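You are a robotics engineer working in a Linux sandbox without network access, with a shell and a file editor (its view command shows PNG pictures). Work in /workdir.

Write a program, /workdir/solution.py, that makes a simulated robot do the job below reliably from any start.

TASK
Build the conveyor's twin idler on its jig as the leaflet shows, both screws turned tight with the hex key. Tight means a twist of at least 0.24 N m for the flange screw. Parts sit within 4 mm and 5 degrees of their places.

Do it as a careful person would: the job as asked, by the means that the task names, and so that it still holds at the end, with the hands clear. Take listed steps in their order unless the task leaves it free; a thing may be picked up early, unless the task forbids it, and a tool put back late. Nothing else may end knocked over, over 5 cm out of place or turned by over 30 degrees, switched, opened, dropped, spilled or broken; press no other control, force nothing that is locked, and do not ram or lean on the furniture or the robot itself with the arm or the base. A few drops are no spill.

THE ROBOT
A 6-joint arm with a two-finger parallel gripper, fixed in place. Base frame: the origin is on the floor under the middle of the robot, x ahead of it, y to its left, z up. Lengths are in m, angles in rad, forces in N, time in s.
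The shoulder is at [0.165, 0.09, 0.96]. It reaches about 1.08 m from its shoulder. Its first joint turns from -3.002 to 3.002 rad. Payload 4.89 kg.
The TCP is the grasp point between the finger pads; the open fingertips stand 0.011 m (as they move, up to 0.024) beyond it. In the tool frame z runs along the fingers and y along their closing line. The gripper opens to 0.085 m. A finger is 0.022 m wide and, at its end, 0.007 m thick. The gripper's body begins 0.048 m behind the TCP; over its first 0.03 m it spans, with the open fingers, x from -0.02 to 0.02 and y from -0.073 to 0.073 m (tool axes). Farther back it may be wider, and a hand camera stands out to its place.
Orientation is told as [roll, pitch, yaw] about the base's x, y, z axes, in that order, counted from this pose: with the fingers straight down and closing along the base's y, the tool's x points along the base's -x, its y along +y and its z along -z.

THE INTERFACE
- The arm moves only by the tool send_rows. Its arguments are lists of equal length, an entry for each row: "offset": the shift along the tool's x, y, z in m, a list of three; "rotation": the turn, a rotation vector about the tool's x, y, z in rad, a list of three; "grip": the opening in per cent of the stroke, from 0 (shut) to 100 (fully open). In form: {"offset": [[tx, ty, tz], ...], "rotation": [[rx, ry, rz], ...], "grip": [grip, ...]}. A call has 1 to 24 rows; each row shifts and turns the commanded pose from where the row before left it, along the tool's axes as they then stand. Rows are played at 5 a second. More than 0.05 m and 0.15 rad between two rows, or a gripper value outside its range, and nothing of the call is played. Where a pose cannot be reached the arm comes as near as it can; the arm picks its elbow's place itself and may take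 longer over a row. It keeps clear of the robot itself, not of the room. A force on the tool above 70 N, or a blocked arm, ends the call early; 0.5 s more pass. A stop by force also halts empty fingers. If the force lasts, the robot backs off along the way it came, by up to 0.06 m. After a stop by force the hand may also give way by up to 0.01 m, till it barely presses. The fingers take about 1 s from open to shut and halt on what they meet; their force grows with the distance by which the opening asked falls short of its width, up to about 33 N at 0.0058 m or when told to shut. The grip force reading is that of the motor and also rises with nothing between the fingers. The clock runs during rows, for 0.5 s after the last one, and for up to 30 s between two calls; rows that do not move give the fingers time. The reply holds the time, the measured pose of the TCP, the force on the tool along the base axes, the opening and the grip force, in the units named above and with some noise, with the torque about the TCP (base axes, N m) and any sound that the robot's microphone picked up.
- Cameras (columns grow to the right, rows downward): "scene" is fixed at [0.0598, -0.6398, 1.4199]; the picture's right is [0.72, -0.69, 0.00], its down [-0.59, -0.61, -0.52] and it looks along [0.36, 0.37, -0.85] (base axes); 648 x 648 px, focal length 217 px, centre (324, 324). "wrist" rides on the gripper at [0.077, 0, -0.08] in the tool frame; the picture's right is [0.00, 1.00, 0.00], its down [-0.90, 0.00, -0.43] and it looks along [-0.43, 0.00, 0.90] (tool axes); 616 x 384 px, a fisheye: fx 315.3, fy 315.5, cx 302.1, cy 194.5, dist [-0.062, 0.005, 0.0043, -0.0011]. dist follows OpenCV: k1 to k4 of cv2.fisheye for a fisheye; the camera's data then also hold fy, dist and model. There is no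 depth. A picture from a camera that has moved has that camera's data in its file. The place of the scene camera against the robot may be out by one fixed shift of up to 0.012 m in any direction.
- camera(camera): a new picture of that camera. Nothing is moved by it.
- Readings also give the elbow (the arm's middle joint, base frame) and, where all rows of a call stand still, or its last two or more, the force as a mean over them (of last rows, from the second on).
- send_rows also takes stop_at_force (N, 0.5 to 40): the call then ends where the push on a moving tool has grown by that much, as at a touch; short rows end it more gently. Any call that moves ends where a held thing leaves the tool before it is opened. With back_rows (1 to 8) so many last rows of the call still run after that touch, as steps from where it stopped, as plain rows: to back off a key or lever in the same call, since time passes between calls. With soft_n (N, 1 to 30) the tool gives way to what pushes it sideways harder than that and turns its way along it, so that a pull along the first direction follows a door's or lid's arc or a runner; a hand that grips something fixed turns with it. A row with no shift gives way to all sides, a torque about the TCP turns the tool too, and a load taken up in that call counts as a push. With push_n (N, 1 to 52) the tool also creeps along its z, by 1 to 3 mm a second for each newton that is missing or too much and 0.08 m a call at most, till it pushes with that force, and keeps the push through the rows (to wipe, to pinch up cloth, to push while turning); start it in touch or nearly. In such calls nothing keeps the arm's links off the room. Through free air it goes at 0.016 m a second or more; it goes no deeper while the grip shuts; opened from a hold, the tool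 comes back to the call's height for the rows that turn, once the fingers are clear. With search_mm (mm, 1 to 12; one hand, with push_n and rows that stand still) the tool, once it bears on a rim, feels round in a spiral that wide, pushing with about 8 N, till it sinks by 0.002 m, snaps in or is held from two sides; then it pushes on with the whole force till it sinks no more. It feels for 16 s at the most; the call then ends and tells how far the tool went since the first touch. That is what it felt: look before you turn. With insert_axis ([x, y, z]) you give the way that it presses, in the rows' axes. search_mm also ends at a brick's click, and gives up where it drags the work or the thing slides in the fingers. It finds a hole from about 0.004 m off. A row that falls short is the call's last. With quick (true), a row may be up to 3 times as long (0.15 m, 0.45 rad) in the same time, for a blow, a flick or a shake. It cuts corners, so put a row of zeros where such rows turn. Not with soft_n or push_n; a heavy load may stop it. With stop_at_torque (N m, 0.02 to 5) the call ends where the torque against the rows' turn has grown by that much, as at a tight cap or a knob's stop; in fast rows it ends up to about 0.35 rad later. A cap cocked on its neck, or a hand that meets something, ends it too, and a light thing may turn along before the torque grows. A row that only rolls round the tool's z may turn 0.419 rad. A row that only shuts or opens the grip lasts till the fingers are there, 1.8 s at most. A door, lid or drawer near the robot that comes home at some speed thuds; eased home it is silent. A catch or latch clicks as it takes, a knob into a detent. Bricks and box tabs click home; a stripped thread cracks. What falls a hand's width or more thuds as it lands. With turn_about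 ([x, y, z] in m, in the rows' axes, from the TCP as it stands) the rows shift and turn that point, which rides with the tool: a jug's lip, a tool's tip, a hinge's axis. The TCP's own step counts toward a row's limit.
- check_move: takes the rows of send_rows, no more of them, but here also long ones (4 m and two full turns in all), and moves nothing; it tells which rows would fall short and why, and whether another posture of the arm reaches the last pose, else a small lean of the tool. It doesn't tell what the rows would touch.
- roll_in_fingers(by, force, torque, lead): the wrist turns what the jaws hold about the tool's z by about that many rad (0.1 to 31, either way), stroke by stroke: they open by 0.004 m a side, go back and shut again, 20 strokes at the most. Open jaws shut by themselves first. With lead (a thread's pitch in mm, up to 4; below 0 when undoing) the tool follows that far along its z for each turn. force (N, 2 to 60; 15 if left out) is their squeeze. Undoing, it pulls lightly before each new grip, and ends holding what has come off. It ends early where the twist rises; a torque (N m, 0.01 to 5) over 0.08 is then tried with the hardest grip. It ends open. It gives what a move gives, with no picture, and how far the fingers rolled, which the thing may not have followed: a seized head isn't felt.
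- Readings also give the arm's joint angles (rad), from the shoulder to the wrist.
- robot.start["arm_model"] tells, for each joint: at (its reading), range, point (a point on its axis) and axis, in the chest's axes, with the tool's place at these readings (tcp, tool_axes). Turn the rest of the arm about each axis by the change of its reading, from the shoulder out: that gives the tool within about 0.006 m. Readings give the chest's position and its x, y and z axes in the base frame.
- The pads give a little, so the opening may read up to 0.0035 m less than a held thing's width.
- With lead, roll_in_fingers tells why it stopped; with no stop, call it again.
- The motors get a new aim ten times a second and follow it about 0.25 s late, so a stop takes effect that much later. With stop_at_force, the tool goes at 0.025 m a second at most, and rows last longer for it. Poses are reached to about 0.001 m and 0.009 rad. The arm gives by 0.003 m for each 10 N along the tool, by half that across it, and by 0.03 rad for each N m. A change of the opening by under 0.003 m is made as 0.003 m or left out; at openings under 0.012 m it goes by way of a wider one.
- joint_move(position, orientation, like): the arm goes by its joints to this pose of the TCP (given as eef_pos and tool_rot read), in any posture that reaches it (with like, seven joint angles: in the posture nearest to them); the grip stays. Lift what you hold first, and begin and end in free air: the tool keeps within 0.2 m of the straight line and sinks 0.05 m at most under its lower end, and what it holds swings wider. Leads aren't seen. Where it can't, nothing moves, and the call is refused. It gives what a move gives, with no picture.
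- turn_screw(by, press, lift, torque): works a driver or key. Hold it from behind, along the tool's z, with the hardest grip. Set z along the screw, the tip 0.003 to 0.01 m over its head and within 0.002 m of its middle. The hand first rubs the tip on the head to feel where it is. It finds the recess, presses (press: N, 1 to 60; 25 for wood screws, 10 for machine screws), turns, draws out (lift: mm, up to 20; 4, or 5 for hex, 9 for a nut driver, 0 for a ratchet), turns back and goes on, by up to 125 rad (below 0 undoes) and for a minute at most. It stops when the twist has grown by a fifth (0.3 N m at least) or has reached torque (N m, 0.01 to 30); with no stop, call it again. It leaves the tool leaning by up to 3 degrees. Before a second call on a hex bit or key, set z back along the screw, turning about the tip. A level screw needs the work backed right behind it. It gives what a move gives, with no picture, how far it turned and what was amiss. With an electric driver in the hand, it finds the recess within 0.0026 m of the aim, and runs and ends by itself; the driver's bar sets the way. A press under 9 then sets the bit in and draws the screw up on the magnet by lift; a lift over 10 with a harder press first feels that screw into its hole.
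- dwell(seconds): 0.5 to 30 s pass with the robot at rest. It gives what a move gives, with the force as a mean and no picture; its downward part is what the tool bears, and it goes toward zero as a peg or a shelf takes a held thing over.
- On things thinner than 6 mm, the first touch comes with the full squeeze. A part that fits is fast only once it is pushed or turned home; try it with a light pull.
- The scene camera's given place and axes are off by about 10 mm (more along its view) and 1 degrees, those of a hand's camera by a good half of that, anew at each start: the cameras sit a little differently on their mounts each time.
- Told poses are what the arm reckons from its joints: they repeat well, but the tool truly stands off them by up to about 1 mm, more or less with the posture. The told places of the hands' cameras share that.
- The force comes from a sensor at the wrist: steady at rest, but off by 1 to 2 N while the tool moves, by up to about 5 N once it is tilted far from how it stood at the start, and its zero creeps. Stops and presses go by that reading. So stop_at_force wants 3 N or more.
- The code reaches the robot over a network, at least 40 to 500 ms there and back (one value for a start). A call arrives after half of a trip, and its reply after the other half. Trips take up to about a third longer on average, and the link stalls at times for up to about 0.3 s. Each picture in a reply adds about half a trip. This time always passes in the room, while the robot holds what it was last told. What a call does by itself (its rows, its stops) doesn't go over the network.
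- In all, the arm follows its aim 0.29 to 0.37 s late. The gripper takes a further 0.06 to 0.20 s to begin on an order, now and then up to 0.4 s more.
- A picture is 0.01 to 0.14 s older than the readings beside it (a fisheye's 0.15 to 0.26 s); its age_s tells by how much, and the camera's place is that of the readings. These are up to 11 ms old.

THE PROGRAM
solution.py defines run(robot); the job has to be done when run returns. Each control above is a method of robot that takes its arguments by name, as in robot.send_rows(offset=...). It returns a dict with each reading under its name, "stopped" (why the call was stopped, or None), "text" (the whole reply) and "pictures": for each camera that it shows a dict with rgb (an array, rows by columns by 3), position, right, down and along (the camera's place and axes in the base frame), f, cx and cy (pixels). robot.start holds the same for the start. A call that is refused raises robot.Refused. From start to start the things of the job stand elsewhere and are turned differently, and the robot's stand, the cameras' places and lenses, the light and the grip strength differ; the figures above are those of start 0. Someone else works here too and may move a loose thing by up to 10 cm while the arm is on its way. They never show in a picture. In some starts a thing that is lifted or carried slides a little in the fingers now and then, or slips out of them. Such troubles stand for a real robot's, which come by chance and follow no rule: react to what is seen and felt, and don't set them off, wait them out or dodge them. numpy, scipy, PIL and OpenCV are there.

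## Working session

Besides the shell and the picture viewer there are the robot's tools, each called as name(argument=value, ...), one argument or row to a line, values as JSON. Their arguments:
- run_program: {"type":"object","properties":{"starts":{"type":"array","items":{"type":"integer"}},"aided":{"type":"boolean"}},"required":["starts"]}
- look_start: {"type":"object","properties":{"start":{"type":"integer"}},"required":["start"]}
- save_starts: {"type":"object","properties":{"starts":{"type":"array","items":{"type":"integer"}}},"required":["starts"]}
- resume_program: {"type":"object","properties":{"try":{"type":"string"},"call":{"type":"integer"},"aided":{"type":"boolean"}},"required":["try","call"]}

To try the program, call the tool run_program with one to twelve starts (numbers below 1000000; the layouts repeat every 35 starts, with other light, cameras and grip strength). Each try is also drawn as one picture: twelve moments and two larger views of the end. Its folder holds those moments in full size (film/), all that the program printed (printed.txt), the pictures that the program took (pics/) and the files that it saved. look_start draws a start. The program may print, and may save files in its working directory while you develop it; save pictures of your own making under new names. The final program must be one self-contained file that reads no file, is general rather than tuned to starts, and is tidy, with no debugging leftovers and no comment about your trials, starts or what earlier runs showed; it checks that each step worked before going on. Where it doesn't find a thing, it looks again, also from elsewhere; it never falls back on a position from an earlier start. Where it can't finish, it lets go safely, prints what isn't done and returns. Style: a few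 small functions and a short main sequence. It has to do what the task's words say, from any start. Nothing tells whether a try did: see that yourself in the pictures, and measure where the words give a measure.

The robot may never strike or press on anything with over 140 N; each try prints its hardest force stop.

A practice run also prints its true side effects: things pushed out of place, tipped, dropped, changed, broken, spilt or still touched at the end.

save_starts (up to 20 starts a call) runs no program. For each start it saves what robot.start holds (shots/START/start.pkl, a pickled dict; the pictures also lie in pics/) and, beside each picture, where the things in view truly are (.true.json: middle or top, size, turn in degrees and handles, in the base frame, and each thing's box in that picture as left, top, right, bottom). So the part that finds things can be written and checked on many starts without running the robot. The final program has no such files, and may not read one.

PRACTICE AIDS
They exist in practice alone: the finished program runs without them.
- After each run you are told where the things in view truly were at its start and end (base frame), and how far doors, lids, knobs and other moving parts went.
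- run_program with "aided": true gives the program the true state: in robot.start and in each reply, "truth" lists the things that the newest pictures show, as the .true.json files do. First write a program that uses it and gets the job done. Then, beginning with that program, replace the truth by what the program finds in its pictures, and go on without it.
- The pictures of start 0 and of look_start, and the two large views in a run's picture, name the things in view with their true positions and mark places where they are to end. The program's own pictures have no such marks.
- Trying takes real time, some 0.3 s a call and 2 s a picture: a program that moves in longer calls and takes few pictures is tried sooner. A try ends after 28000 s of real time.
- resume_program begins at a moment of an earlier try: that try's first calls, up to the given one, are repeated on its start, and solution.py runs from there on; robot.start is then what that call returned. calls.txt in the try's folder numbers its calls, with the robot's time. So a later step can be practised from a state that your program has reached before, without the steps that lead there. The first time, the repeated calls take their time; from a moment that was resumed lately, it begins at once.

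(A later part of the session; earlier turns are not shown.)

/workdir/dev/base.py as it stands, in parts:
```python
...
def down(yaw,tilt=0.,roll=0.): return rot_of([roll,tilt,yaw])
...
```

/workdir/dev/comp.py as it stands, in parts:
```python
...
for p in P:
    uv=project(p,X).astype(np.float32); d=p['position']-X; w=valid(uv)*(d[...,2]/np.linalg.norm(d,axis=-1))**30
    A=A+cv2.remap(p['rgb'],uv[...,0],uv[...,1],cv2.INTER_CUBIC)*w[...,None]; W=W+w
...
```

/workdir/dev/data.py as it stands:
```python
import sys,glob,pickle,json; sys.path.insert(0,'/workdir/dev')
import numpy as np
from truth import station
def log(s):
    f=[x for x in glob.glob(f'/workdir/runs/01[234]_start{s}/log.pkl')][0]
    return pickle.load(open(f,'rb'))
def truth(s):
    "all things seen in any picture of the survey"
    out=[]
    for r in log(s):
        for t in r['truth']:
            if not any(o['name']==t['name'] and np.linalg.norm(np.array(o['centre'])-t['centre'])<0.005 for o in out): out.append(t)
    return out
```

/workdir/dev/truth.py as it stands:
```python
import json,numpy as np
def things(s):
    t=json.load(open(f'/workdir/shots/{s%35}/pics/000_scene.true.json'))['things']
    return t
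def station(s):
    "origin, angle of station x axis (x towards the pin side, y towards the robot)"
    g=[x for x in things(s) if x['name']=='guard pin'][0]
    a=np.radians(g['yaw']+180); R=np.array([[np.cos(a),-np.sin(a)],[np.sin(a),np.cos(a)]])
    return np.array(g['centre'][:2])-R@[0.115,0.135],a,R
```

View /workdir/pics/crop.png

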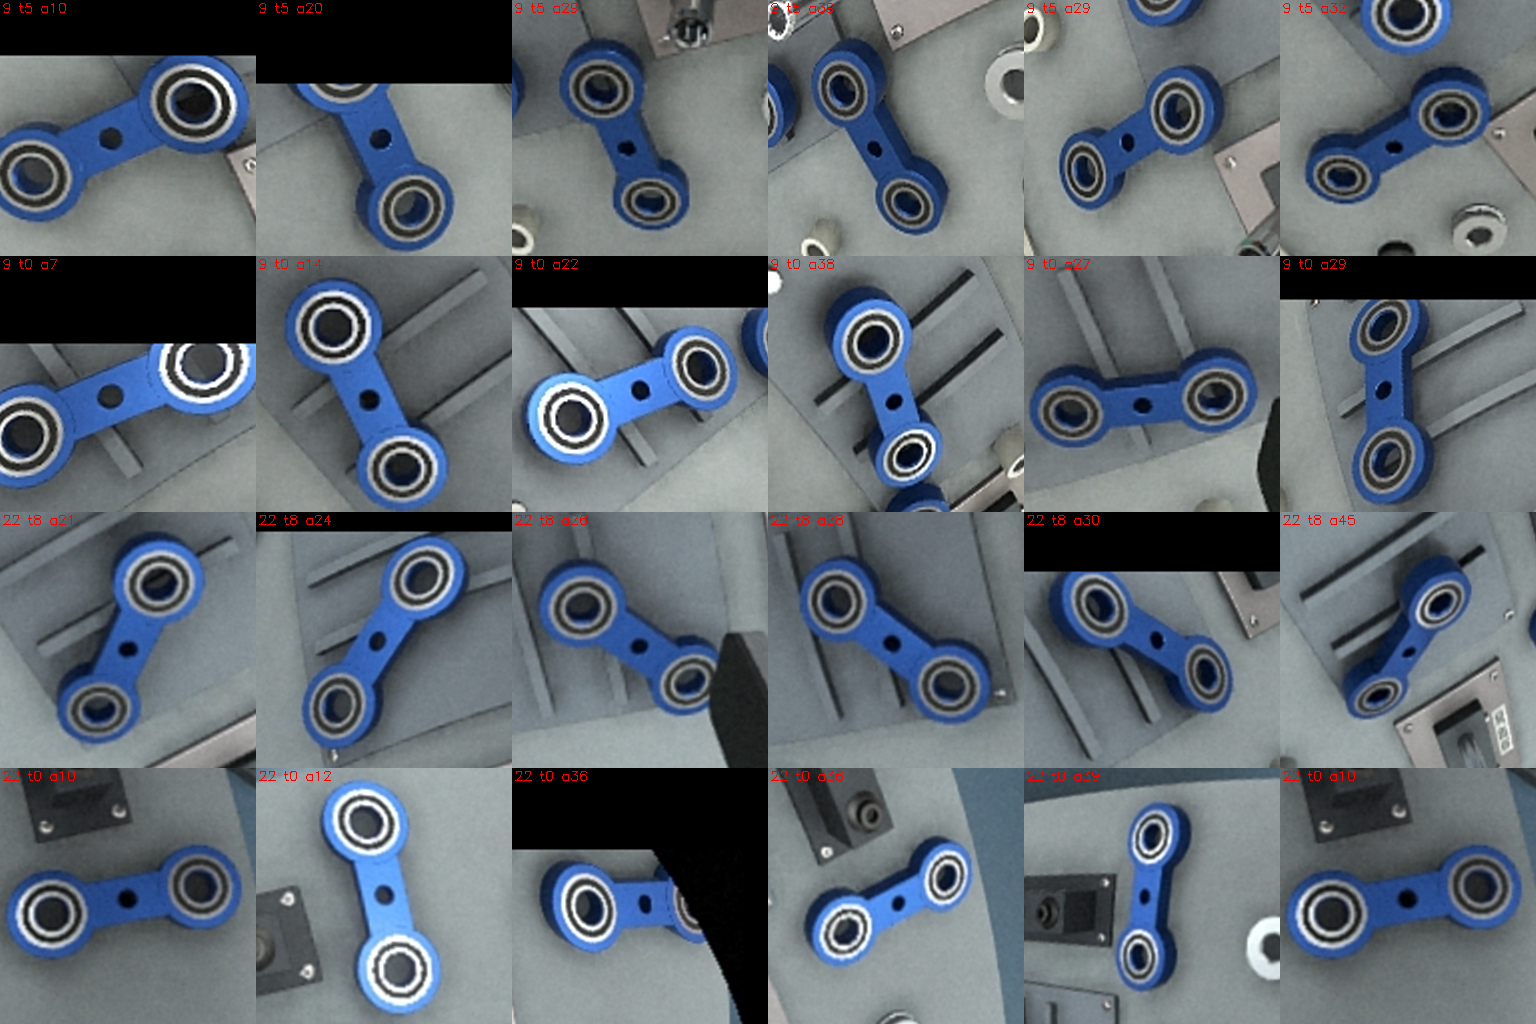

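View /workdir/pics/comp.png

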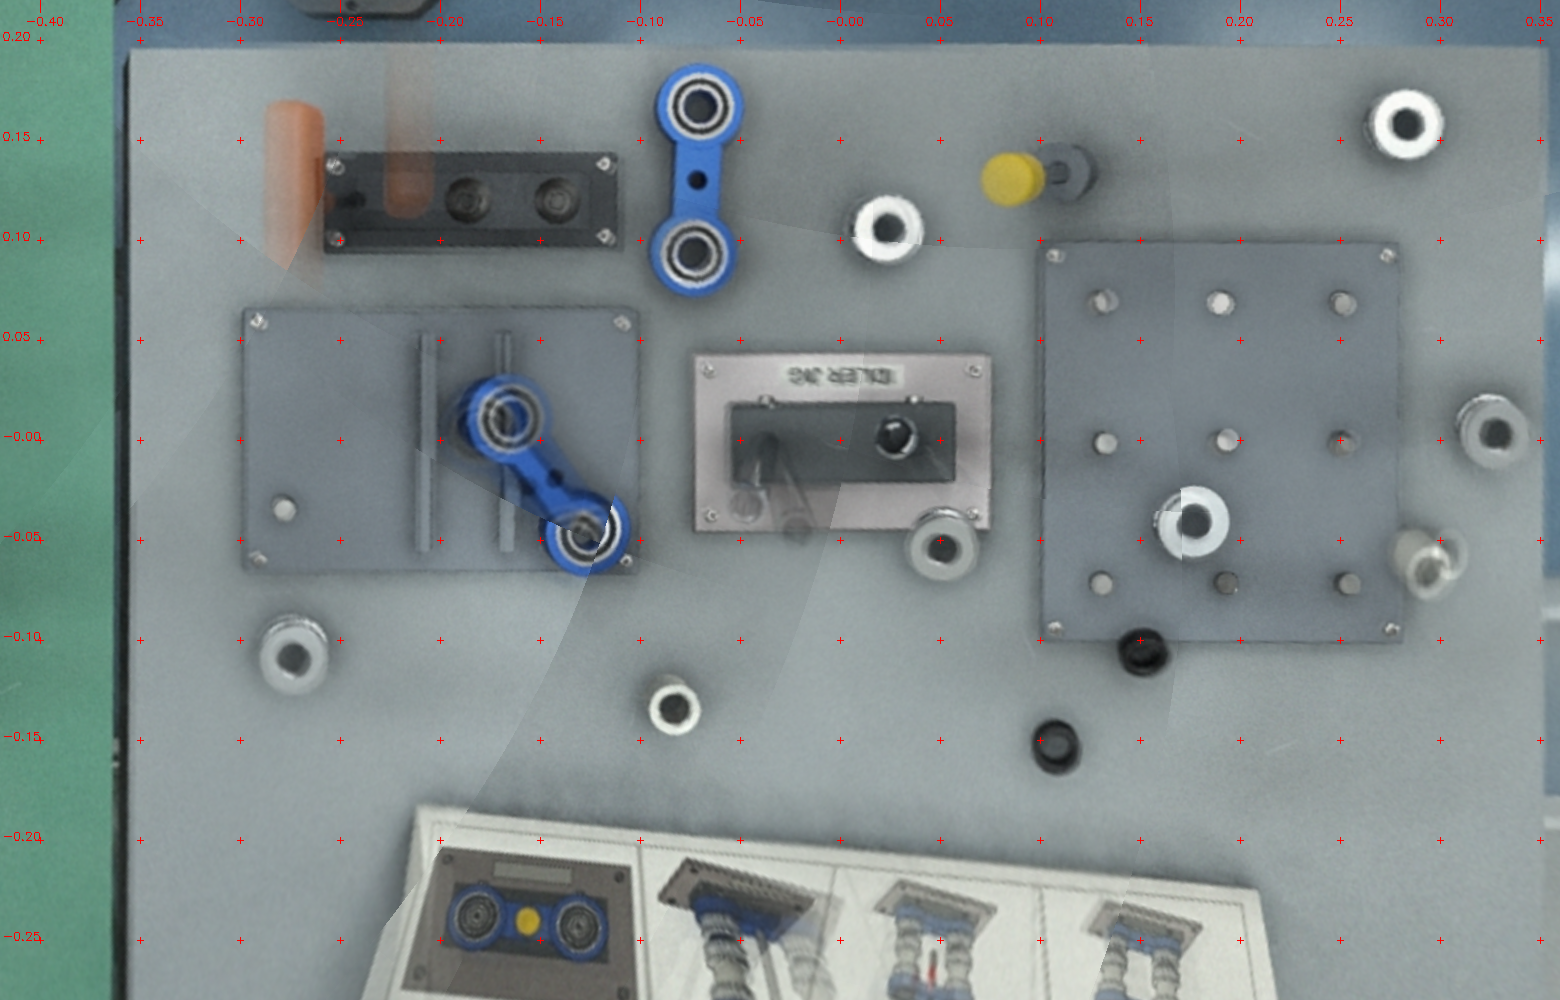

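```bash
mkdir -p /workdir/src && cd /workdir && cat > src/a_geom.py <<'E'
"""Builds the conveyor's twin idler on its jig, guided by the hand camera and the wrist force.

Poses are 4 x 4 matrices. Lengths are in m. Places are told in the bench frame: its origin is on the
bench top midway between the jig's shafts, x runs through the shafts, y towards the robot, z up.
"""
from collections import namedtuple

import cv2
import numpy as np
from scipy.optimize import least_squares
from scipy.spatial.transform import Rotation

# ---------------------------------------------------------------------------------------- geometry

UP = np.array([0.0, 0.0, 1.0])
FINGERS_DOWN = np.diag([-1.0, 1.0, -1.0, 1.0])
RANDOM = np.random.default_rng(0)


def pose(shift=(0, 0, 0), turn=(0, 0, 0)):
    """The pose, or stack of poses, with this shift and rotation vector."""
    shift, turn = np.broadcast_arrays(np.array(shift, float), np.array(turn, float))
    result = np.tile(np.eye(4), shift.shape[:-1] + (1, 1))
    result[..., :3, :3] = Rotation.from_rotvec(turn.copy()).as_matrix()
    result[..., :3, 3] = shift
    return result


def apply(frame, points):
    return points @ np.swapaxes(frame[..., :3, :3], -1, -2) + frame[..., None, :3, 3]


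def inverse(frame):
    return np.linalg.inv(frame)


def length(vectors):
    return np.linalg.norm(vectors, axis=-1)


def unit(vectors):
    return vectors / (length(vectors)[..., None] + 1e-12)


def wrap(angle):
    return (angle + np.pi) % (2 * np.pi) - np.pi


def turn_of(frame):
    return Rotation.from_matrix(frame[:3, :3]).as_rotvec()


def tilt_of(frame):
    """The angle between the frame's z axis and the vertical line."""
    return np.arccos(min(1.0, abs(frame[2, 2])))


def swing(start, end):
    """The shortest rotation vector that takes one direction to another."""
    axis = np.cross(start, end)
    return unit(axis) * np.arctan2(length(axis), np.dot(start, end))


def upright(position, yaw):
    """The tool pose with the fingers straight down."""
    return pose(position, yaw * UP) @ FINGERS_DOWN


def box(x, y, z):
    """A box from its spans, as its low and its high corner."""
    return np.array([x, y, z], float).T


def box_points(corners, spacing):
    """Points over the faces of a box."""
    counts = np.ceil((corners[1] - corners[0]) / spacing).astype(int) + 1
    axes = [np.linspace(low, high, count) for low, high, count in zip(*corners, counts)]
    points = np.stack(np.meshgrid(*axes), -1).reshape(-1, 3)
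    return points[np.isclose(points[:, None], corners).any((1, 2))]


def tip_reach(width):
    """How far the fingertips stand beyond the TCP at this opening."""
    return np.interp(width, [0.012, 0.025, 0.038, 0.051, 0.068, 0.085], [0.024, 0.0237, 0.0226, 0.0205, 0.0165, 0.011])


def finger_boxes(width):
    """Both fingers and their links at this opening, in the tool frame."""
    inner, tip = width / 2, tip_reach(width)
    spans = [(0.011, (inner, inner + 0.008), (tip - 0.008, tip)),
             (0.011, (inner, inner + 0.011), (tip - 0.022, tip - 0.008)),
             (0.011, (inner, inner + 0.015), (tip - 0.038, tip - 0.022)),
             (0.020, (inner, inner + 0.032), (-0.048, tip - 0.038)),
             (0.020, (0.0, 0.073), (-0.1, -0.048))]
    return [box((-x, x), sorted(side * np.array(y)), z) for x, y, z in spans for side in (1, -1)]

E
cat > src/b_see.py <<'E'

# ------------------------------------------------------------------------------------------ seeing

class Camera:
    """The hand camera: its lens, and its mount in the tool frame."""

    def __init__(self, picture, tool):
        self.focal = np.array([picture["f"], picture["fy"]])
        self.centre = np.array([picture["cx"], picture["cy"]])
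        self.dist = np.array(picture["dist"], float)
        told = np.eye(4)
        told[:3] = np.transpose([picture[name] for name in ("right", "down", "along", "position")])
        self.mount = inverse(tool) @ told

    def pixels(self, points):
        radius = np.hypot(points[..., 0], points[..., 1]) + 1e-9
        angle = np.minimum(np.arctan2(radius, points[..., 2]), 1.5)
        bent = angle * np.polyval(np.r_[self.dist[::-1], 1].astype(points.dtype), angle * angle)
        return (points[..., :2] * (bent / radius)[..., None] * self.focal + self.centre).astype(np.float32)

    def rays(self, pixels):
        plane = ((np.reshape(pixels, (-1, 1, 2)) - self.centre) / self.focal).astype(float)
        plane = cv2.fisheye.undistortPoints(plane, np.eye(3), self.dist)[:, 0]
        return unit(np.c_[plane, np.ones(len(plane))])


class View:
    """A picture as layers of tone and colour; they are NaN where the fingers or the lens rim hide the room."""

    def __init__(self, camera, rgb, tool, width):
        self.camera, self.tool = camera, tool
        rows, columns = np.indices(rgb.shape[:2])
        hidden = (np.hypot(columns - camera.centre[0], rows - camera.centre[1]) > camera.focal[0]).astype(np.uint8)
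        for corners in finger_boxes(width):
            outline = camera.pixels(apply(inverse(camera.mount), box_points(corners, 0.005)))
            cv2.fillConvexPoly(hidden, cv2.convexHull(outline.astype(np.int32)), 1)
        red, green, blue = np.where(hidden > 0, np.nan, np.moveaxis(rgb, 2, 0)).astype(np.float32)
        grey = (red + green + blue) / 3
        self.layers = {"tone": grey / np.nanpercentile(grey, 70),
                       "blue": (blue - red) / (grey + 30),
                       "yellow": (np.minimum(red, green) - blue - abs(red - green)) / (grey + 30),
                       "orange": (red - green) / (grey + 30) * (green > blue + 10)}

    @property
    def frame(self):
        return self.tool @ self.camera.mount

    def pixels(self, points):
        return self.camera.pixels(apply(inverse(self.frame).astype(np.float32), points.astype(np.float32)))

    def rays(self, pixels):
        return self.camera.rays(pixels) @ self.frame[:3, :3].T

    def sample(self, layer, points):
        """The layer's values at a two-dimensional array of points."""
        return cv2.remap(self.layers[layer], self.pixels(points), None, cv2.INTER_LINEAR, borderValue=np.nan)

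    def worth(self, points):
        """How well the view shows level faces at these points: near and from above is best."""
        sight = self.frame[:3, 3] - points
        return (sight[..., 2] / length(sight)) ** 2 * (0.3 / length(sight)) ** 2


def level_grid(height, spacing):
    """Points over the working area of the bench, at one height."""
    x, y = np.meshgrid(np.arange(-0.5, 0.38, spacing), np.arange(-0.33, 0.23, spacing))
    return np.stack([x, y, np.full_like(x, height)], -1)


def meet(origins, directions, groups, weights):
    """The point where each group of rays meets, and by how much each ray misses it, as an angle."""
    across = np.eye(3) - directions[:, :, None] * directions[:, None]
    matrix, vector = np.zeros((groups.max() + 1, 3, 3)), np.zeros((groups.max() + 1, 3, 1))
    np.add.at(matrix, groups, across * weights[:, None, None])
    np.add.at(vector, groups, across @ origins[:, :, None] * weights[:, None, None])
    points = np.linalg.solve(matrix + 1e-12 * np.eye(3), vector)[..., 0]
    return points, (across @ unit(points[groups] - origins)[:, :, None])[..., 0]


def track_corners(views):
    """Corners on the bench as (view, pixel) lists, each followed through several views."""
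    spacing = 0.0008
    grid = level_grid(0.008, spacing)
    maps, masks, tracks = [], [], []
    for view in views:
        tone = view.sample("tone", grid)
        masks.append(cv2.erode((np.isfinite(tone) & (view.worth(grid) > 0.25)).astype(np.uint8), np.ones((21, 21))))
        tone = np.log(np.nan_to_num(tone, nan=1) + 0.15)
        maps.append(np.clip(128 + 130 * (tone - cv2.GaussianBlur(tone, (0, 0), 9)), 0, 255).astype(np.uint8))
    for i in range(len(views)):
        corners = cv2.goodFeaturesToTrack(maps[i], 60, 0.03, 12, mask=masks[i] * (grid[..., 1] > -0.16), blockSize=7)
        if corners is None:
            continue
        found = [[] for _ in corners]
        for j, view in enumerate(views):
            there, ok, change = cv2.calcOpticalFlowPyrLK(maps[i], maps[j], corners, None, winSize=(17, 17), maxLevel=2)
            back = cv2.calcOpticalFlowPyrLK(maps[j], maps[i], there, None, winSize=(17, 17), maxLevel=2)[0]
            clear = cv2.remap(masks[j], there, None, cv2.INTER_NEAREST)
            pixels = view.pixels(grid[0, 0] + spacing * np.c_[there[:, 0], np.zeros(len(there))])
            for k in np.flatnonzero((ok > 0) & (clear > 0) & (change < 14) & (length(back - corners) < 0.5)):
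                found[k].append((j, pixels[k]))
        tracks += [track for track in found if len(track) >= 3]
    return tracks


def calibrate(camera, views):
    """Corrects the camera's mount so that the views agree on the corners that they share."""
    tracks = track_corners(views)
    if len(tracks) < 30:
        return False
    groups = np.array([k for k, track in enumerate(tracks) for _ in track])
    tools = np.array([views[j].tool for track in tracks for j, _ in track])
    rays = camera.rays([pixel for track in tracks for _, pixel in track])

    def misses(change, weights):
        frames = tools @ (camera.mount @ pose(change[:3], change[3:]))
        return meet(frames[:, :3, 3], (frames[:, :3, :3] @ rays[:, :, None])[..., 0], groups, weights)[1]

    change, weights = np.zeros(6), np.ones(len(groups))
    for tolerance in np.geomspace(0.01, 0.0012, 8):
        weights = 1 / (1 + (length(misses(change, weights)) / tolerance) ** 2)
        change = least_squares(lambda c: (misses(c, weights) * np.sqrt(weights)[:, None]).ravel(), change,
                               x_scale=0.005, gtol=1e-14, max_nfev=3).x
    camera.mount = camera.mount @ pose(change[:3], change[3:])
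    return np.median(length(misses(change, weights))) < 0.003


def circle(radius, x=0.0, y=0.0, count=24):
    """An outline: rows of a point's x and y and of its outward normal."""
    angles = np.linspace(0, 2 * np.pi, count, endpoint=False)
    normals = np.c_[np.cos(angles), np.sin(angles)]
    return np.c_[radius * normals + [x, y], normals]


def rectangle(corners, count=16):
    middle, half = corners[:, :2].mean(0), (corners[1, :2] - corners[0, :2]) / 2
    along = np.linspace(-0.9, 0.9, count)[:, None]
    return np.vstack([np.c_[middle + half * (normal + along * normal[::-1]), np.tile(normal, (count, 1))]
                      for normal in np.array([[1, 0], [0, 1], [-1, 0], [0, -1]])])


def edges(outline, z, near, far):
    """An outline at height z, with the step in the picture that is expected inwards across it.

    The step is given for the side that faces the camera and for the side that faces away.
    """
    zero = np.zeros(len(outline))
    return np.c_[outline[:, :2], zero + z, outline[:, 2:], zero, zero + near, zero + far]


def silhouette(outline, bottom, top, step):
    return np.vstack([edges(outline, bottom, step, 0), edges(outline, top, 0, step)])


def match(model, layer, views, frames, blur):
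    """How well the views show the model's edges at each of these poses, from -1 to 1."""
    total, weight = 0.0, 1e-9
    points, normals = apply(frames, model[:, :3]), model[:, 3:6] @ np.swapaxes(frames[:, :3, :3], 1, 2)
    for view in views:
        facing = (unit(view.frame[:3, 3] - points.mean(0)) * normals.mean(0)).sum(-1)
        expected = model[:, 7] + (model[:, 6] - model[:, 7]) * np.clip(0.5 + 4 * facing, 0, 1)
        step = view.sample(layer, points - blur * normals) - view.sample(layer, points + blur * normals)
        expected = expected * view.worth(points.mean(0)) * (np.isfinite(step).mean(0) > 0.5)
        total += np.nan_to_num(step / (0.15 + abs(step))) @ expected
        weight += abs(expected).sum()
    return total / weight


def fit(model, layer, views, frame, spread, blur=0.002, rounds=14):
    """Shifts and turns a pose, by about `spread` along and round its axes, to where the model matches best."""
    mean, covariance = np.zeros(6), np.diag(np.square(spread))
    for blur in np.geomspace(blur, 0.0009, rounds):
        steps = RANDOM.multivariate_normal(mean, covariance, 100)
        best = steps[np.argsort(-match(model, layer, views, frame @ pose(steps[:, :3], steps[:, 3:]), blur))[:14]]
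        covariance = 0.25 * covariance + 0.75 * (best - mean).T @ (best - mean) / len(best)
        mean = best.mean(0)
    frame = frame @ pose(mean[:3], mean[3:])
    return frame, match(model, layer, views, frame[None], 0.0013)[0]

E
cat > dev/lib.py <<'E'
import sys,glob; sys.path.insert(0,'/workdir/dev')
for f in sorted(glob.glob('/workdir/src/*.py')): exec(compile(open(f).read(),f,'exec'))
from data import *
import time
def T_of(pR):
    T=np.eye(4); T[:3,3],T[:3,:3]=pR; return T
def true_bench(s):
    O,a,_=station(s); return pose([*O,0.72],a*UP)
def load(s,bench=None):
    L=log(s); cam=Camera(L[0]['pictures']['wrist'],T_of(L[0]['tool'])); B=np.eye(4) if bench is None else inverse(bench)
    V=[View(cam,r['pictures']['wrist']['rgb'],B@T_of(r['tool']),r['width']) for r in L]
    for v,r in zip(V,L): v.rgb=r['pictures']['wrist']['rgb']
    return cam,V
def save(fn,im): cv2.imwrite('/workdir/pics/'+fn,np.ascontiguousarray(im[...,::-1]))
def sheet(ims,fn,c=3):
    h=max(i.shape[0] for i in ims); w=max(i.shape[1] for i in ims); r=(len(ims)+c-1)//c; A=np.zeros((h*r,w*c,3),np.uint8)
    for i,x in enumerate(ims): A[i//c*h:i//c*h+x.shape[0],i%c*w:i%c*w+x.shape[1]]=x
    save(fn,A)
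def overlay(v,pts,centre,half,k,col=(255,0,0)):
    u0,v0=np.round(v.pixels(np.array([centre]))[0]).astype(int)-half
    im=cv2.warpAffine(v.rgb,np.array([[k,0,-k*u0],[0,k,-k*v0]],float),(2*half*k,2*half*k),flags=cv2.INTER_CUBIC)
    for u in (v.pixels(pts)-[u0,v0])*k:
        if abs(u).max()<5000: cv2.circle(im,(int(round(u[0])),int(round(u[1]))),1,col,-1)
    return im
E
cat > dev/t_cal.py <<'E'
from lib import *
PL=[box((-0.258,-0.11),(0.096,0.144),(0,0.006)),box((-0.297,-0.101),(-0.065,0.065),(0,0.006)),box((0.1,0.28),(-0.099,0.099),(0,0.006)),box((-0.056,0.056),(-0.019,0.019),(0.006,0.018))]
M=np.vstack([silhouette(rectangle(b),b[0,2],b[1,2],-1) for b in PL])
out={}
for s in range(int(sys.argv[1]),35,int(sys.argv[2])):
    cam,V=load(s,true_bench(s)); V=V[2:]; m0=cam.mount.copy(); t=time.time()
    ok=calibrate(cam,V); t1=time.time(); d=inverse(m0)@cam.mount
    F,sc=fit(M,'tone',V,np.eye(4),[0.003,0.003,0.003,0.004,0.004,0.01],0.003)
    print(s,ok,np.round(1000*d[:3,3],1),np.round(1000*turn_of(d),1),'| bench',np.round(1000*F[:3,3],1),np.round(1000*turn_of(F),1),round(sc,2),round(t1-t,1),round(time.time()-t1,1),flush=True)
    pickle.dump((cam.mount,F),open(f'/workdir/cache/cal{s}.pkl','wb'))
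E
mkdir -p cache; cd dev; export OMP_NUM_THREADS=1 OPENBLAS_NUM_THREADS=1; (python3 t_cal.py 0 2 > /tmp/a.txt 2>&1 & python3 t_cal.py 1 2 > /tmp/b.txt 2>&1; wait); cat /tmp/a.txt /tmp/b.txt | sort -n
```

```text
0 False [-1.9  1.6 -6.3] [-0.6 -2.3 -4.4] | bench [-0.3  0.   0.9] [-3.5 -3.8  5.5] 0.34 2.3 1.0
1 False [ 6.1 -1.4  4.8] [ -1.3  -2.4 -15.7] | bench [-1.4  0.1  1.2] [-8.4 -0.2  0.6] 0.35 2.3 1.0
2 False [-2.3  5.9 -0.4] [ -7.7  -9.6 -11.9] | bench [-0.3  0.3  0.9] [-6.8 -3.7  3.9] 0.33 2.0 1.0
3 False [ 4.3 -3.9 -8.9] [-7.2  3.2  1.3] | bench [-0.5  0.1  1.3] [-2.7 -3.5  4.6] 0.32 2.0 1.0
4 False [ 1.9  2.  -2.7] [ 3.3 -1.1 -6.5] | bench [0.2 0.7 0.8] [-15.1   3.1  -3.9] 0.33 2.1 0.9
5 False [-4.9  6.9  6.3] [7.  0.8 1.7] | bench [-0.   0.3  1.2] [-3.  -3.9  4.6] 0.35 2.0 0.9
6 False [2.1 2.6 7.7] [-11.8   1.1  -8.2] | bench [-1.1 -0.5  1.1] [-7.1 -3.8  4.4] 0.35 2.1 1.0
7 False [4.4 5.8 3. ] [-9.4 17.7 -4.7] | bench [ 0.1 -1.  -0.1] [-13.2  -1.2  -4.1] 0.34 2.0 1.0
8 False [ 0.   0.2 10.8] [3.6 0.7 3.4] | bench [ 0.2 -1.6  0.7] [-5.5 -6.1  6.9] 0.32 2.1 1.0
9 False [ 3.1 -6.3  4.6] [-0.1 12.   4.2] | bench [-0.1 -0.6  0.6] [-6.1  1.  -4.3] 0.35 2.1 1.0
10 False [-1.1 -0.1  8.3] [11.6 -1.9  1.2] | bench [-0.8 -0.6  0.9] [-4.7 -3.8  3.5] 0.32 2.0 1.0
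11 False [-6.3 -0.1 -3.8] [ 3.2 -0.2 -0. ] | bench [-0.5 -0.6  0.7] [-6.6 -4.8  5.5] 0.32 2.0 1.0
12 False [ 4.2  0.9 -8.8] [-5.3 -4.7 -3.5] | bench [-0.3  0.3  1.1] [-6.5 -3.   4.5] 0.35 2.0 0.9
13 False [ 0.5 -4.1 -2.6] [-13.8  -3.    6.6] | bench [-1.   0.2  0.3] [-10.1   0.2  -2.9] 0.32 2.0 0.9
14 False [-2.4  1.9 -5.8] [ 8.7 -4.8 -0.5] | bench [-0.2  0.2  1.4] [-7.4 -2.6  5.6] 0.33 2.0 1.0
15 False [-1.  -3.9 -0.9] [ 0.3 -5.1  1.8] | bench [-0.8 -0.2  1.3] [-15.6  -2.6  -4.1] 0.26 2.1 1.0
16 False [  1.4   1.4 -10.3] [ 7.1 -2.8  2.4] | bench [-1.  -0.7  0.6] [-13.6  -0.2  -6.9] 0.33 2.1 1.0
17 False [ 2.   0.2 -6.6] [-1.7  6.5 -7. ] | bench [-0.3  0.2  1.8] [-4.9 -2.3  4.8] 0.34 2.0 1.0
18 False [ 1.7  3.4 -1.4] [ 0.9  4.  -7.1] | bench [-0.3  0.8  1.8] [-7.7 -1.   3.5] 0.35 2.1 1.0
19 False [4.1 0.6 2.3] [-10.2  -6.9  -3.6] | bench [ 0.1 -0.3 -0.4] [-14.7   1.3  -5.4] 0.32 2.1 1.0
20 False [-2.4  3.1  1.3] [-4.2  9.4 -0.7] | bench [-0.5  0.2  1.7] [-7.2 -2.2  3.8] 0.35 2.1 1.0
21 True [ 0.  -1.3  3.4] [ 3.2 -0.3 -1.7] | bench [ 0.7 -0.8  0.5] [-13.2  -6.   -3.6] 0.35 2.2 1.0
22 True [-1.6  0.4 -1.3] [ 0.6  7.  -1.7] | bench [-0.5  0.1  2.3] [-10.2  -3.5   4. ] 0.35 2.1 1.0
23 False [-3.4 -3.4  0.7] [-2.5  1.3 -2.4] | bench [-0.6 -0.4  0.7] [-20.1   2.1  -3.4] 0.33 2.2 1.0
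24 False [ 3.6 -1.  -3.7] [1.8 0.2 0.2] | bench [-0.4 -0.8  0.6] [-5.9 -5.3  5.1] 0.35 2.2 1.0
25 False [ 2.5  0.5 -3. ] [0.6 0.  5.6] | bench [-0.6 -0.9  0.5] [-12.   -0.3  -3.5] 0.33 2.2 1.1
26 False [ -0.2 -12.    1.4] [-2.7 -0.6  5.3] | bench [-0.5  0.1  1.3] [-8.1 -3.5  4. ] 0.35 2.1 1.0
27 False [ 6.3 -4.7  1.7] [-2.9 -8.3 -2.3] | bench [-0.1 -0.1  1.4] [-3.7 -1.7  4.5] 0.35 2.1 1.0
28 False [1.3 1.4 0.8] [ 2.4 -7.3 -9.6] | bench [-0.7 -0.2  0.4] [-11.3  -0.7  -4.9] 0.32 2.2 1.1
29 False [-2.9  0.7 -4.7] [10.2  0.8 11.4] | bench [-1.  -0.5  0.8] [-13.7  -1.1  -4. ] 0.33 2.1 1.0
30 False [ 4.1  2.4 -5.7] [8.8 1.9 1.2] | bench [-0.  -0.6  0.2] [-16.1   0.3  -5. ] 0.35 2.1 1.0
31 False [ 0.8  4.7 -1.1] [ 1.6  4.4 -2.5] | bench [-0.3 -0.2  1.6] [-12.8  -0.8  -2.1] 0.35 2.1 1.0
32 False [-1.9  6.1 -0.7] [ 4.   1.7 -5.7] | bench [-0.2 -0.   1.1] [-5.5 -4.5  4.7] 0.33 2.1 1.0
33 False [-4.9  1.2  8.3] [ 3.7  0.2 -2.4] | bench [-0.5  0.2  1.3] [-9.9  0.4  4.7] 0.31 2.1 1.0
34 False [ 4.9 -0.8 -3.1] [-4.4  3.7 -3.5] | bench [-0.2  0.1  0.6] [-5.6 -2.4  5.5] 0.34 2.0 1.0
```

```bash
cd /workdir/dev && cat > t_cal2.py <<'E'
from lib import *
for s in map(int,sys.argv[1:]):
    cam,V=load(s,true_bench(s)); V=V[2:]; cam.mount=pickle.load(open(f'/workdir/cache/cal{s}.pkl','rb'))[0]
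    tracks=track_corners(V)
    groups = np.array([k for k, track in enumerate(tracks) for _ in track]); vi=np.array([j for track in tracks for j, _ in track])
    tools = np.array([v.tool for v in V]); px=np.array([pixel for track in tracks for _, pixel in track]); f0,c0,d0=cam.focal.copy(),cam.centre.copy(),cam.dist.copy()
    print(s,len(tracks),len(vi),np.bincount(vi))
    for mode in ('mount','lens','views','rot','pos'):
        def misses(c,W):
            cam.focal,cam.centre,cam.dist=f0,c0,d0; T=tools
            if mode=='lens': cam.focal=f0*(1+c[6:8]); cam.centre=c0+c[8:10]*300; cam.dist=d0+[c[10],c[11],0,0]
            if mode=='views': q=c[6:].reshape(-1,6); T=tools@pose(q[:,:3],q[:,3:])
            if mode=='rot': q=c[6:].reshape(-1,3); T=tools@pose([0,0,0],q)
            if mode=='pos': q=c[6:].reshape(-1,3); T=tools@pose(q)
            fr=(T@cam.mount@pose(c[:3],c[3:6]))[vi]
            return meet(fr[:,:3,3],(fr[:,:3,:3]@cam.rays(px)[:,:,None])[...,0],groups,W)[1]
        c=np.zeros({'mount':6,'lens':12,'views':96,'rot':51,'pos':51}[mode]); W=np.ones(len(vi))
        for tol in np.geomspace(0.01,0.0012,5):
            W=1/(1+(length(misses(c,W))/tol)**2)
            c=least_squares(lambda c:np.r_[(misses(c,W)*np.sqrt(W)[:,None]).ravel(),0.3*c[6:]*(mode!='lens')],c,x_scale=0.005,gtol=1e-14,max_nfev=2).x
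        print(' ',mode,np.percentile(length(misses(c,W))*315,[25,50,75]).round(2),np.round(c[:12 if mode=='lens' else 6]*1000,1))
        if mode=='views': print(np.round(c[6:].reshape(-1,6)*1000,1).std(0))
E
python3 t_cal2.py 4 18
```

```text
4 289 1211 [ 22 126 181  80  41  68  75 126 114  82  47  68  95  53  33]
  mount [0.13 0.22 0.39] [-0.1  0.1 -0.   0.2  0.2  0. ]
  lens [0.13 0.22 0.39] [-0.3 -0.1 -0.8 -1.7  5.7  0.5  2.3  2.8  4.8  1.2  0.6 -2.1]
  views [0.08 0.15 0.29] [-0.2  0.1 -0.7 -1.3  0.2  0. ]
[0.30521395 0.36331804 0.39305075 1.28086776 1.6016658  1.1286964 ]
  rot [0.08 0.16 0.3 ] [-0.2  0.1 -0.3 -0.6  0.9 -0.5]
  pos [0.09 0.17 0.32] [-0.2  0.2 -0.6 -0.4 -0.6  1.9]
18 308 1275 [ 29  77  99  87  75  82  99 110 135 117 117  59  56  68  65]
  mount [0.17 0.29 0.48] [ 0.  -0.3  0.  -0.8 -0.1  0.1]
  lens [0.17 0.28 0.47] [ 0.1  0.5  0.6  0.3 -1.  -0.1 -1.3 -2.8 -0.9  1.  -0.9  2.4]
  views [0.11 0.19 0.31] [ 0.8  0.9 -0.7  1.9 -0.6 -3. ]
[0.86090392 0.51311684 0.51828778 1.71503158 2.91109754 1.71145163]
  rot [0.11 0.21 0.33] [ 0.3  0.1 -0.5 -0.9 -0.6 -0.6]
  pos [0.12 0.21 0.33] [ 0.8  0.4  0.1  1.  -1.1 -2.5]
```

```bash
cd /workdir && python3 - <<'E'
import re
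s=open('src/b_see.py').read()
s=s.replace("""    return np.median(length(misses(change, weights))) < 0.003""","""    return np.median(length(misses(np.zeros(6), weights))) < 0.003""")
open('src/b_see.py','w').write(s)
E
cd dev && cat >> lib.py <<'E'
def loadc(s,fitted=False):
    m,F=pickle.load(open(f'/workdir/cache/cal{s}.pkl','rb')); B=true_bench(s)@(F if fitted else np.eye(4))
    cam,V=load(s,B); cam.mount=m; return cam,V[2:]
E
cat > t_dim.py <<'E'
from lib import *
PL=[box((-0.258,-0.11),(0.096,0.144),(0,0.006)),box((-0.297,-0.101),(-0.065,0.065),(0,0.006)),box((0.1,0.28),(-0.099,0.099),(0,0.006)),box((-0.056,0.056),(-0.019,0.019),(0.006,0.018)),box((-0.074,0.074),(-0.044,0.044),(0,0.006)),box((-0.247,-0.124),(0.107,0.133),(0.006,0.036))]
ds=np.arange(-0.005,0.0051,0.0005); A=np.zeros((len(PL),4,2,len(ds)))
for s in range(0,35,3):
    cam,V=loadc(s)
    for i,b in enumerate(PL):
        o=rectangle(b).reshape(4,-1,4)
        for k in range(4):
            n=np.r_[o[k,0,2:],0]
            for h,M in enumerate((edges(o[k],b[0,2],-1,0),edges(o[k],b[1,2],0,-1))):
                A[i,k,h]+=match(M,'tone',V,pose(ds[:,None]*n),0.0008)/12
for i,b in enumerate(PL):
    print(i,[ (('+x','+y','-x','-y')[k],[(round(1000*(b[1-k//2,k%2]+(1-2*(k//2))*ds[A[i,k,h].argmax()]),1).item(),A[i,k,h].max().round(2).item()) for h in (0,1)]) for k in range(4)])
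E
python3 t_dim.py
```

```text
0 [('+x', [(-110.0, 0.57), (-110.5, 0.5)]), ('+y', [(144.0, 0.57), (143.5, 0.51)]), ('-x', [(-259.5, 0.6), (-259.0, 0.19)]), ('-y', [(96.0, 0.59), (96.0, 0.6)])]
1 [('+x', [(-101.5, 0.29), (-100.5, 0.13)]), ('+y', [(66.5, 0.33), (67.0, 0.19)]), ('-x', [(-298.5, 0.34), (-299.0, 0.16)]), ('-y', [(-67.0, 0.19), (-66.5, 0.27)])]
2 [('+x', [(281.5, 0.25), (281.0, 0.21)]), ('+y', [(100.5, 0.29), (101.0, 0.19)]), ('-x', [(100.0, 0.4), (99.5, 0.18)]), ('-y', [(-101.5, 0.2), (-100.5, 0.24)])]
3 [('+x', [(56.0, 0.56), (56.0, 0.45)]), ('+y', [(19.5, 0.6), (20.0, 0.49)]), ('-x', [(-55.0, 0.68), (-55.5, 0.42)]), ('-y', [(-20.5, 0.61), (-20.0, 0.49)])]
4 [('+x', [(75.5, 0.3), (76.0, 0.2)]), ('+y', [(45.5, 0.3), (46.5, 0.18)]), ('-x', [(-75.0, 0.3), (-76.0, 0.18)]), ('-y', [(-46.0, 0.31), (-46.0, 0.24)])]
5 [('+x', [(-124.0, 0.18), (-124.0, 0.24)]), ('+y', [(131.0, 0.07), (133.5, 0.19)]), ('-x', [(-246.0, 0.28), (-245.5, 0.19)]), ('-y', [(106.0, 0.13), (110.0, 0.13)])]
```

```bash
cd /workdir/dev && python3 - <<'E'
s=open('t_cal.py').read()
import re
s=re.sub(r"PL=.*","PL=[box((-0.2595,-0.1105),(0.096,0.144),(0,0.006)),box((-0.299,-0.101),(-0.0665,0.0665),(0,0.006)),box((0.0995,0.2805),(-0.1005,0.1005),(0,0.006)),box((-0.0555,0.0555),(-0.02,0.02),(0.006,0.018)),box((-0.0755,0.0755),(-0.046,0.046),(0,0.006))]",s,1)
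open('t_cal.py','w').write(s)
E
export OMP_NUM_THREADS=1 OPENBLAS_NUM_THREADS=1; (python3 t_cal.py 0 2 > /tmp/a.txt 2>&1 & python3 t_cal.py 1 2 > /tmp/b.txt 2>&1; wait); cat /tmp/a.txt /tmp/b.txt | grep -c True
cat > t_comp.py <<'E'
from lib import *
Fs=np.array([np.r_[F[:3,3],turn_of(F)] for F in [pickle.load(open(f'/workdir/cache/cal{s}.pkl','rb'))[1] for s in range(35)]])*1000
print(Fs.mean(0).round(1),Fs.std(0).round(1),abs(Fs-Fs.mean(0)).max(0).round(1))
spots=[(-0.036,0,0.115),(0.036,0,0.115),(-0.14,0.12,0.044),(-0.18,0.12,0.044),(0.115,0.135,0.108),(-0.23,0.12,0.036)]
rows=[]
for s in (0,5,13,24,28):
    cam,V=loadc(s); row=[]
    for c in spots:
        g=np.arange(-0.02,0.02,0.0002); X=np.stack([*np.meshgrid(g,-g),np.zeros((len(g),)*2)],-1)+c; A=0;W=1e-9
        for v in V:
            d=unit(v.frame[:3,3]-c); w=np.isfinite(v.sample('tone',X))*d[2]**8; uv=v.pixels(X)
            A=A+cv2.remap(v.rgb,uv,None,cv2.INTER_CUBIC)*w[...,None]; W=W+w
        im=(A/W[...,None]).astype(np.uint8); im[100,::4]=im[::4,100]=(255,0,0); rows.append(im)
sheet(rows,'comp.png',6)
E
python3 t_comp.py
```

```text
35
[ 0.1  0.1  0.4 -1.1  0.5  0. ] [0.4 0.5 0.5 2.8 1.5 0.7] [1.2 1.5 1.2 6.9 4.2 2.4]<stdin>:3: DeprecationWarning: 'count' is passed as positional argument
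```

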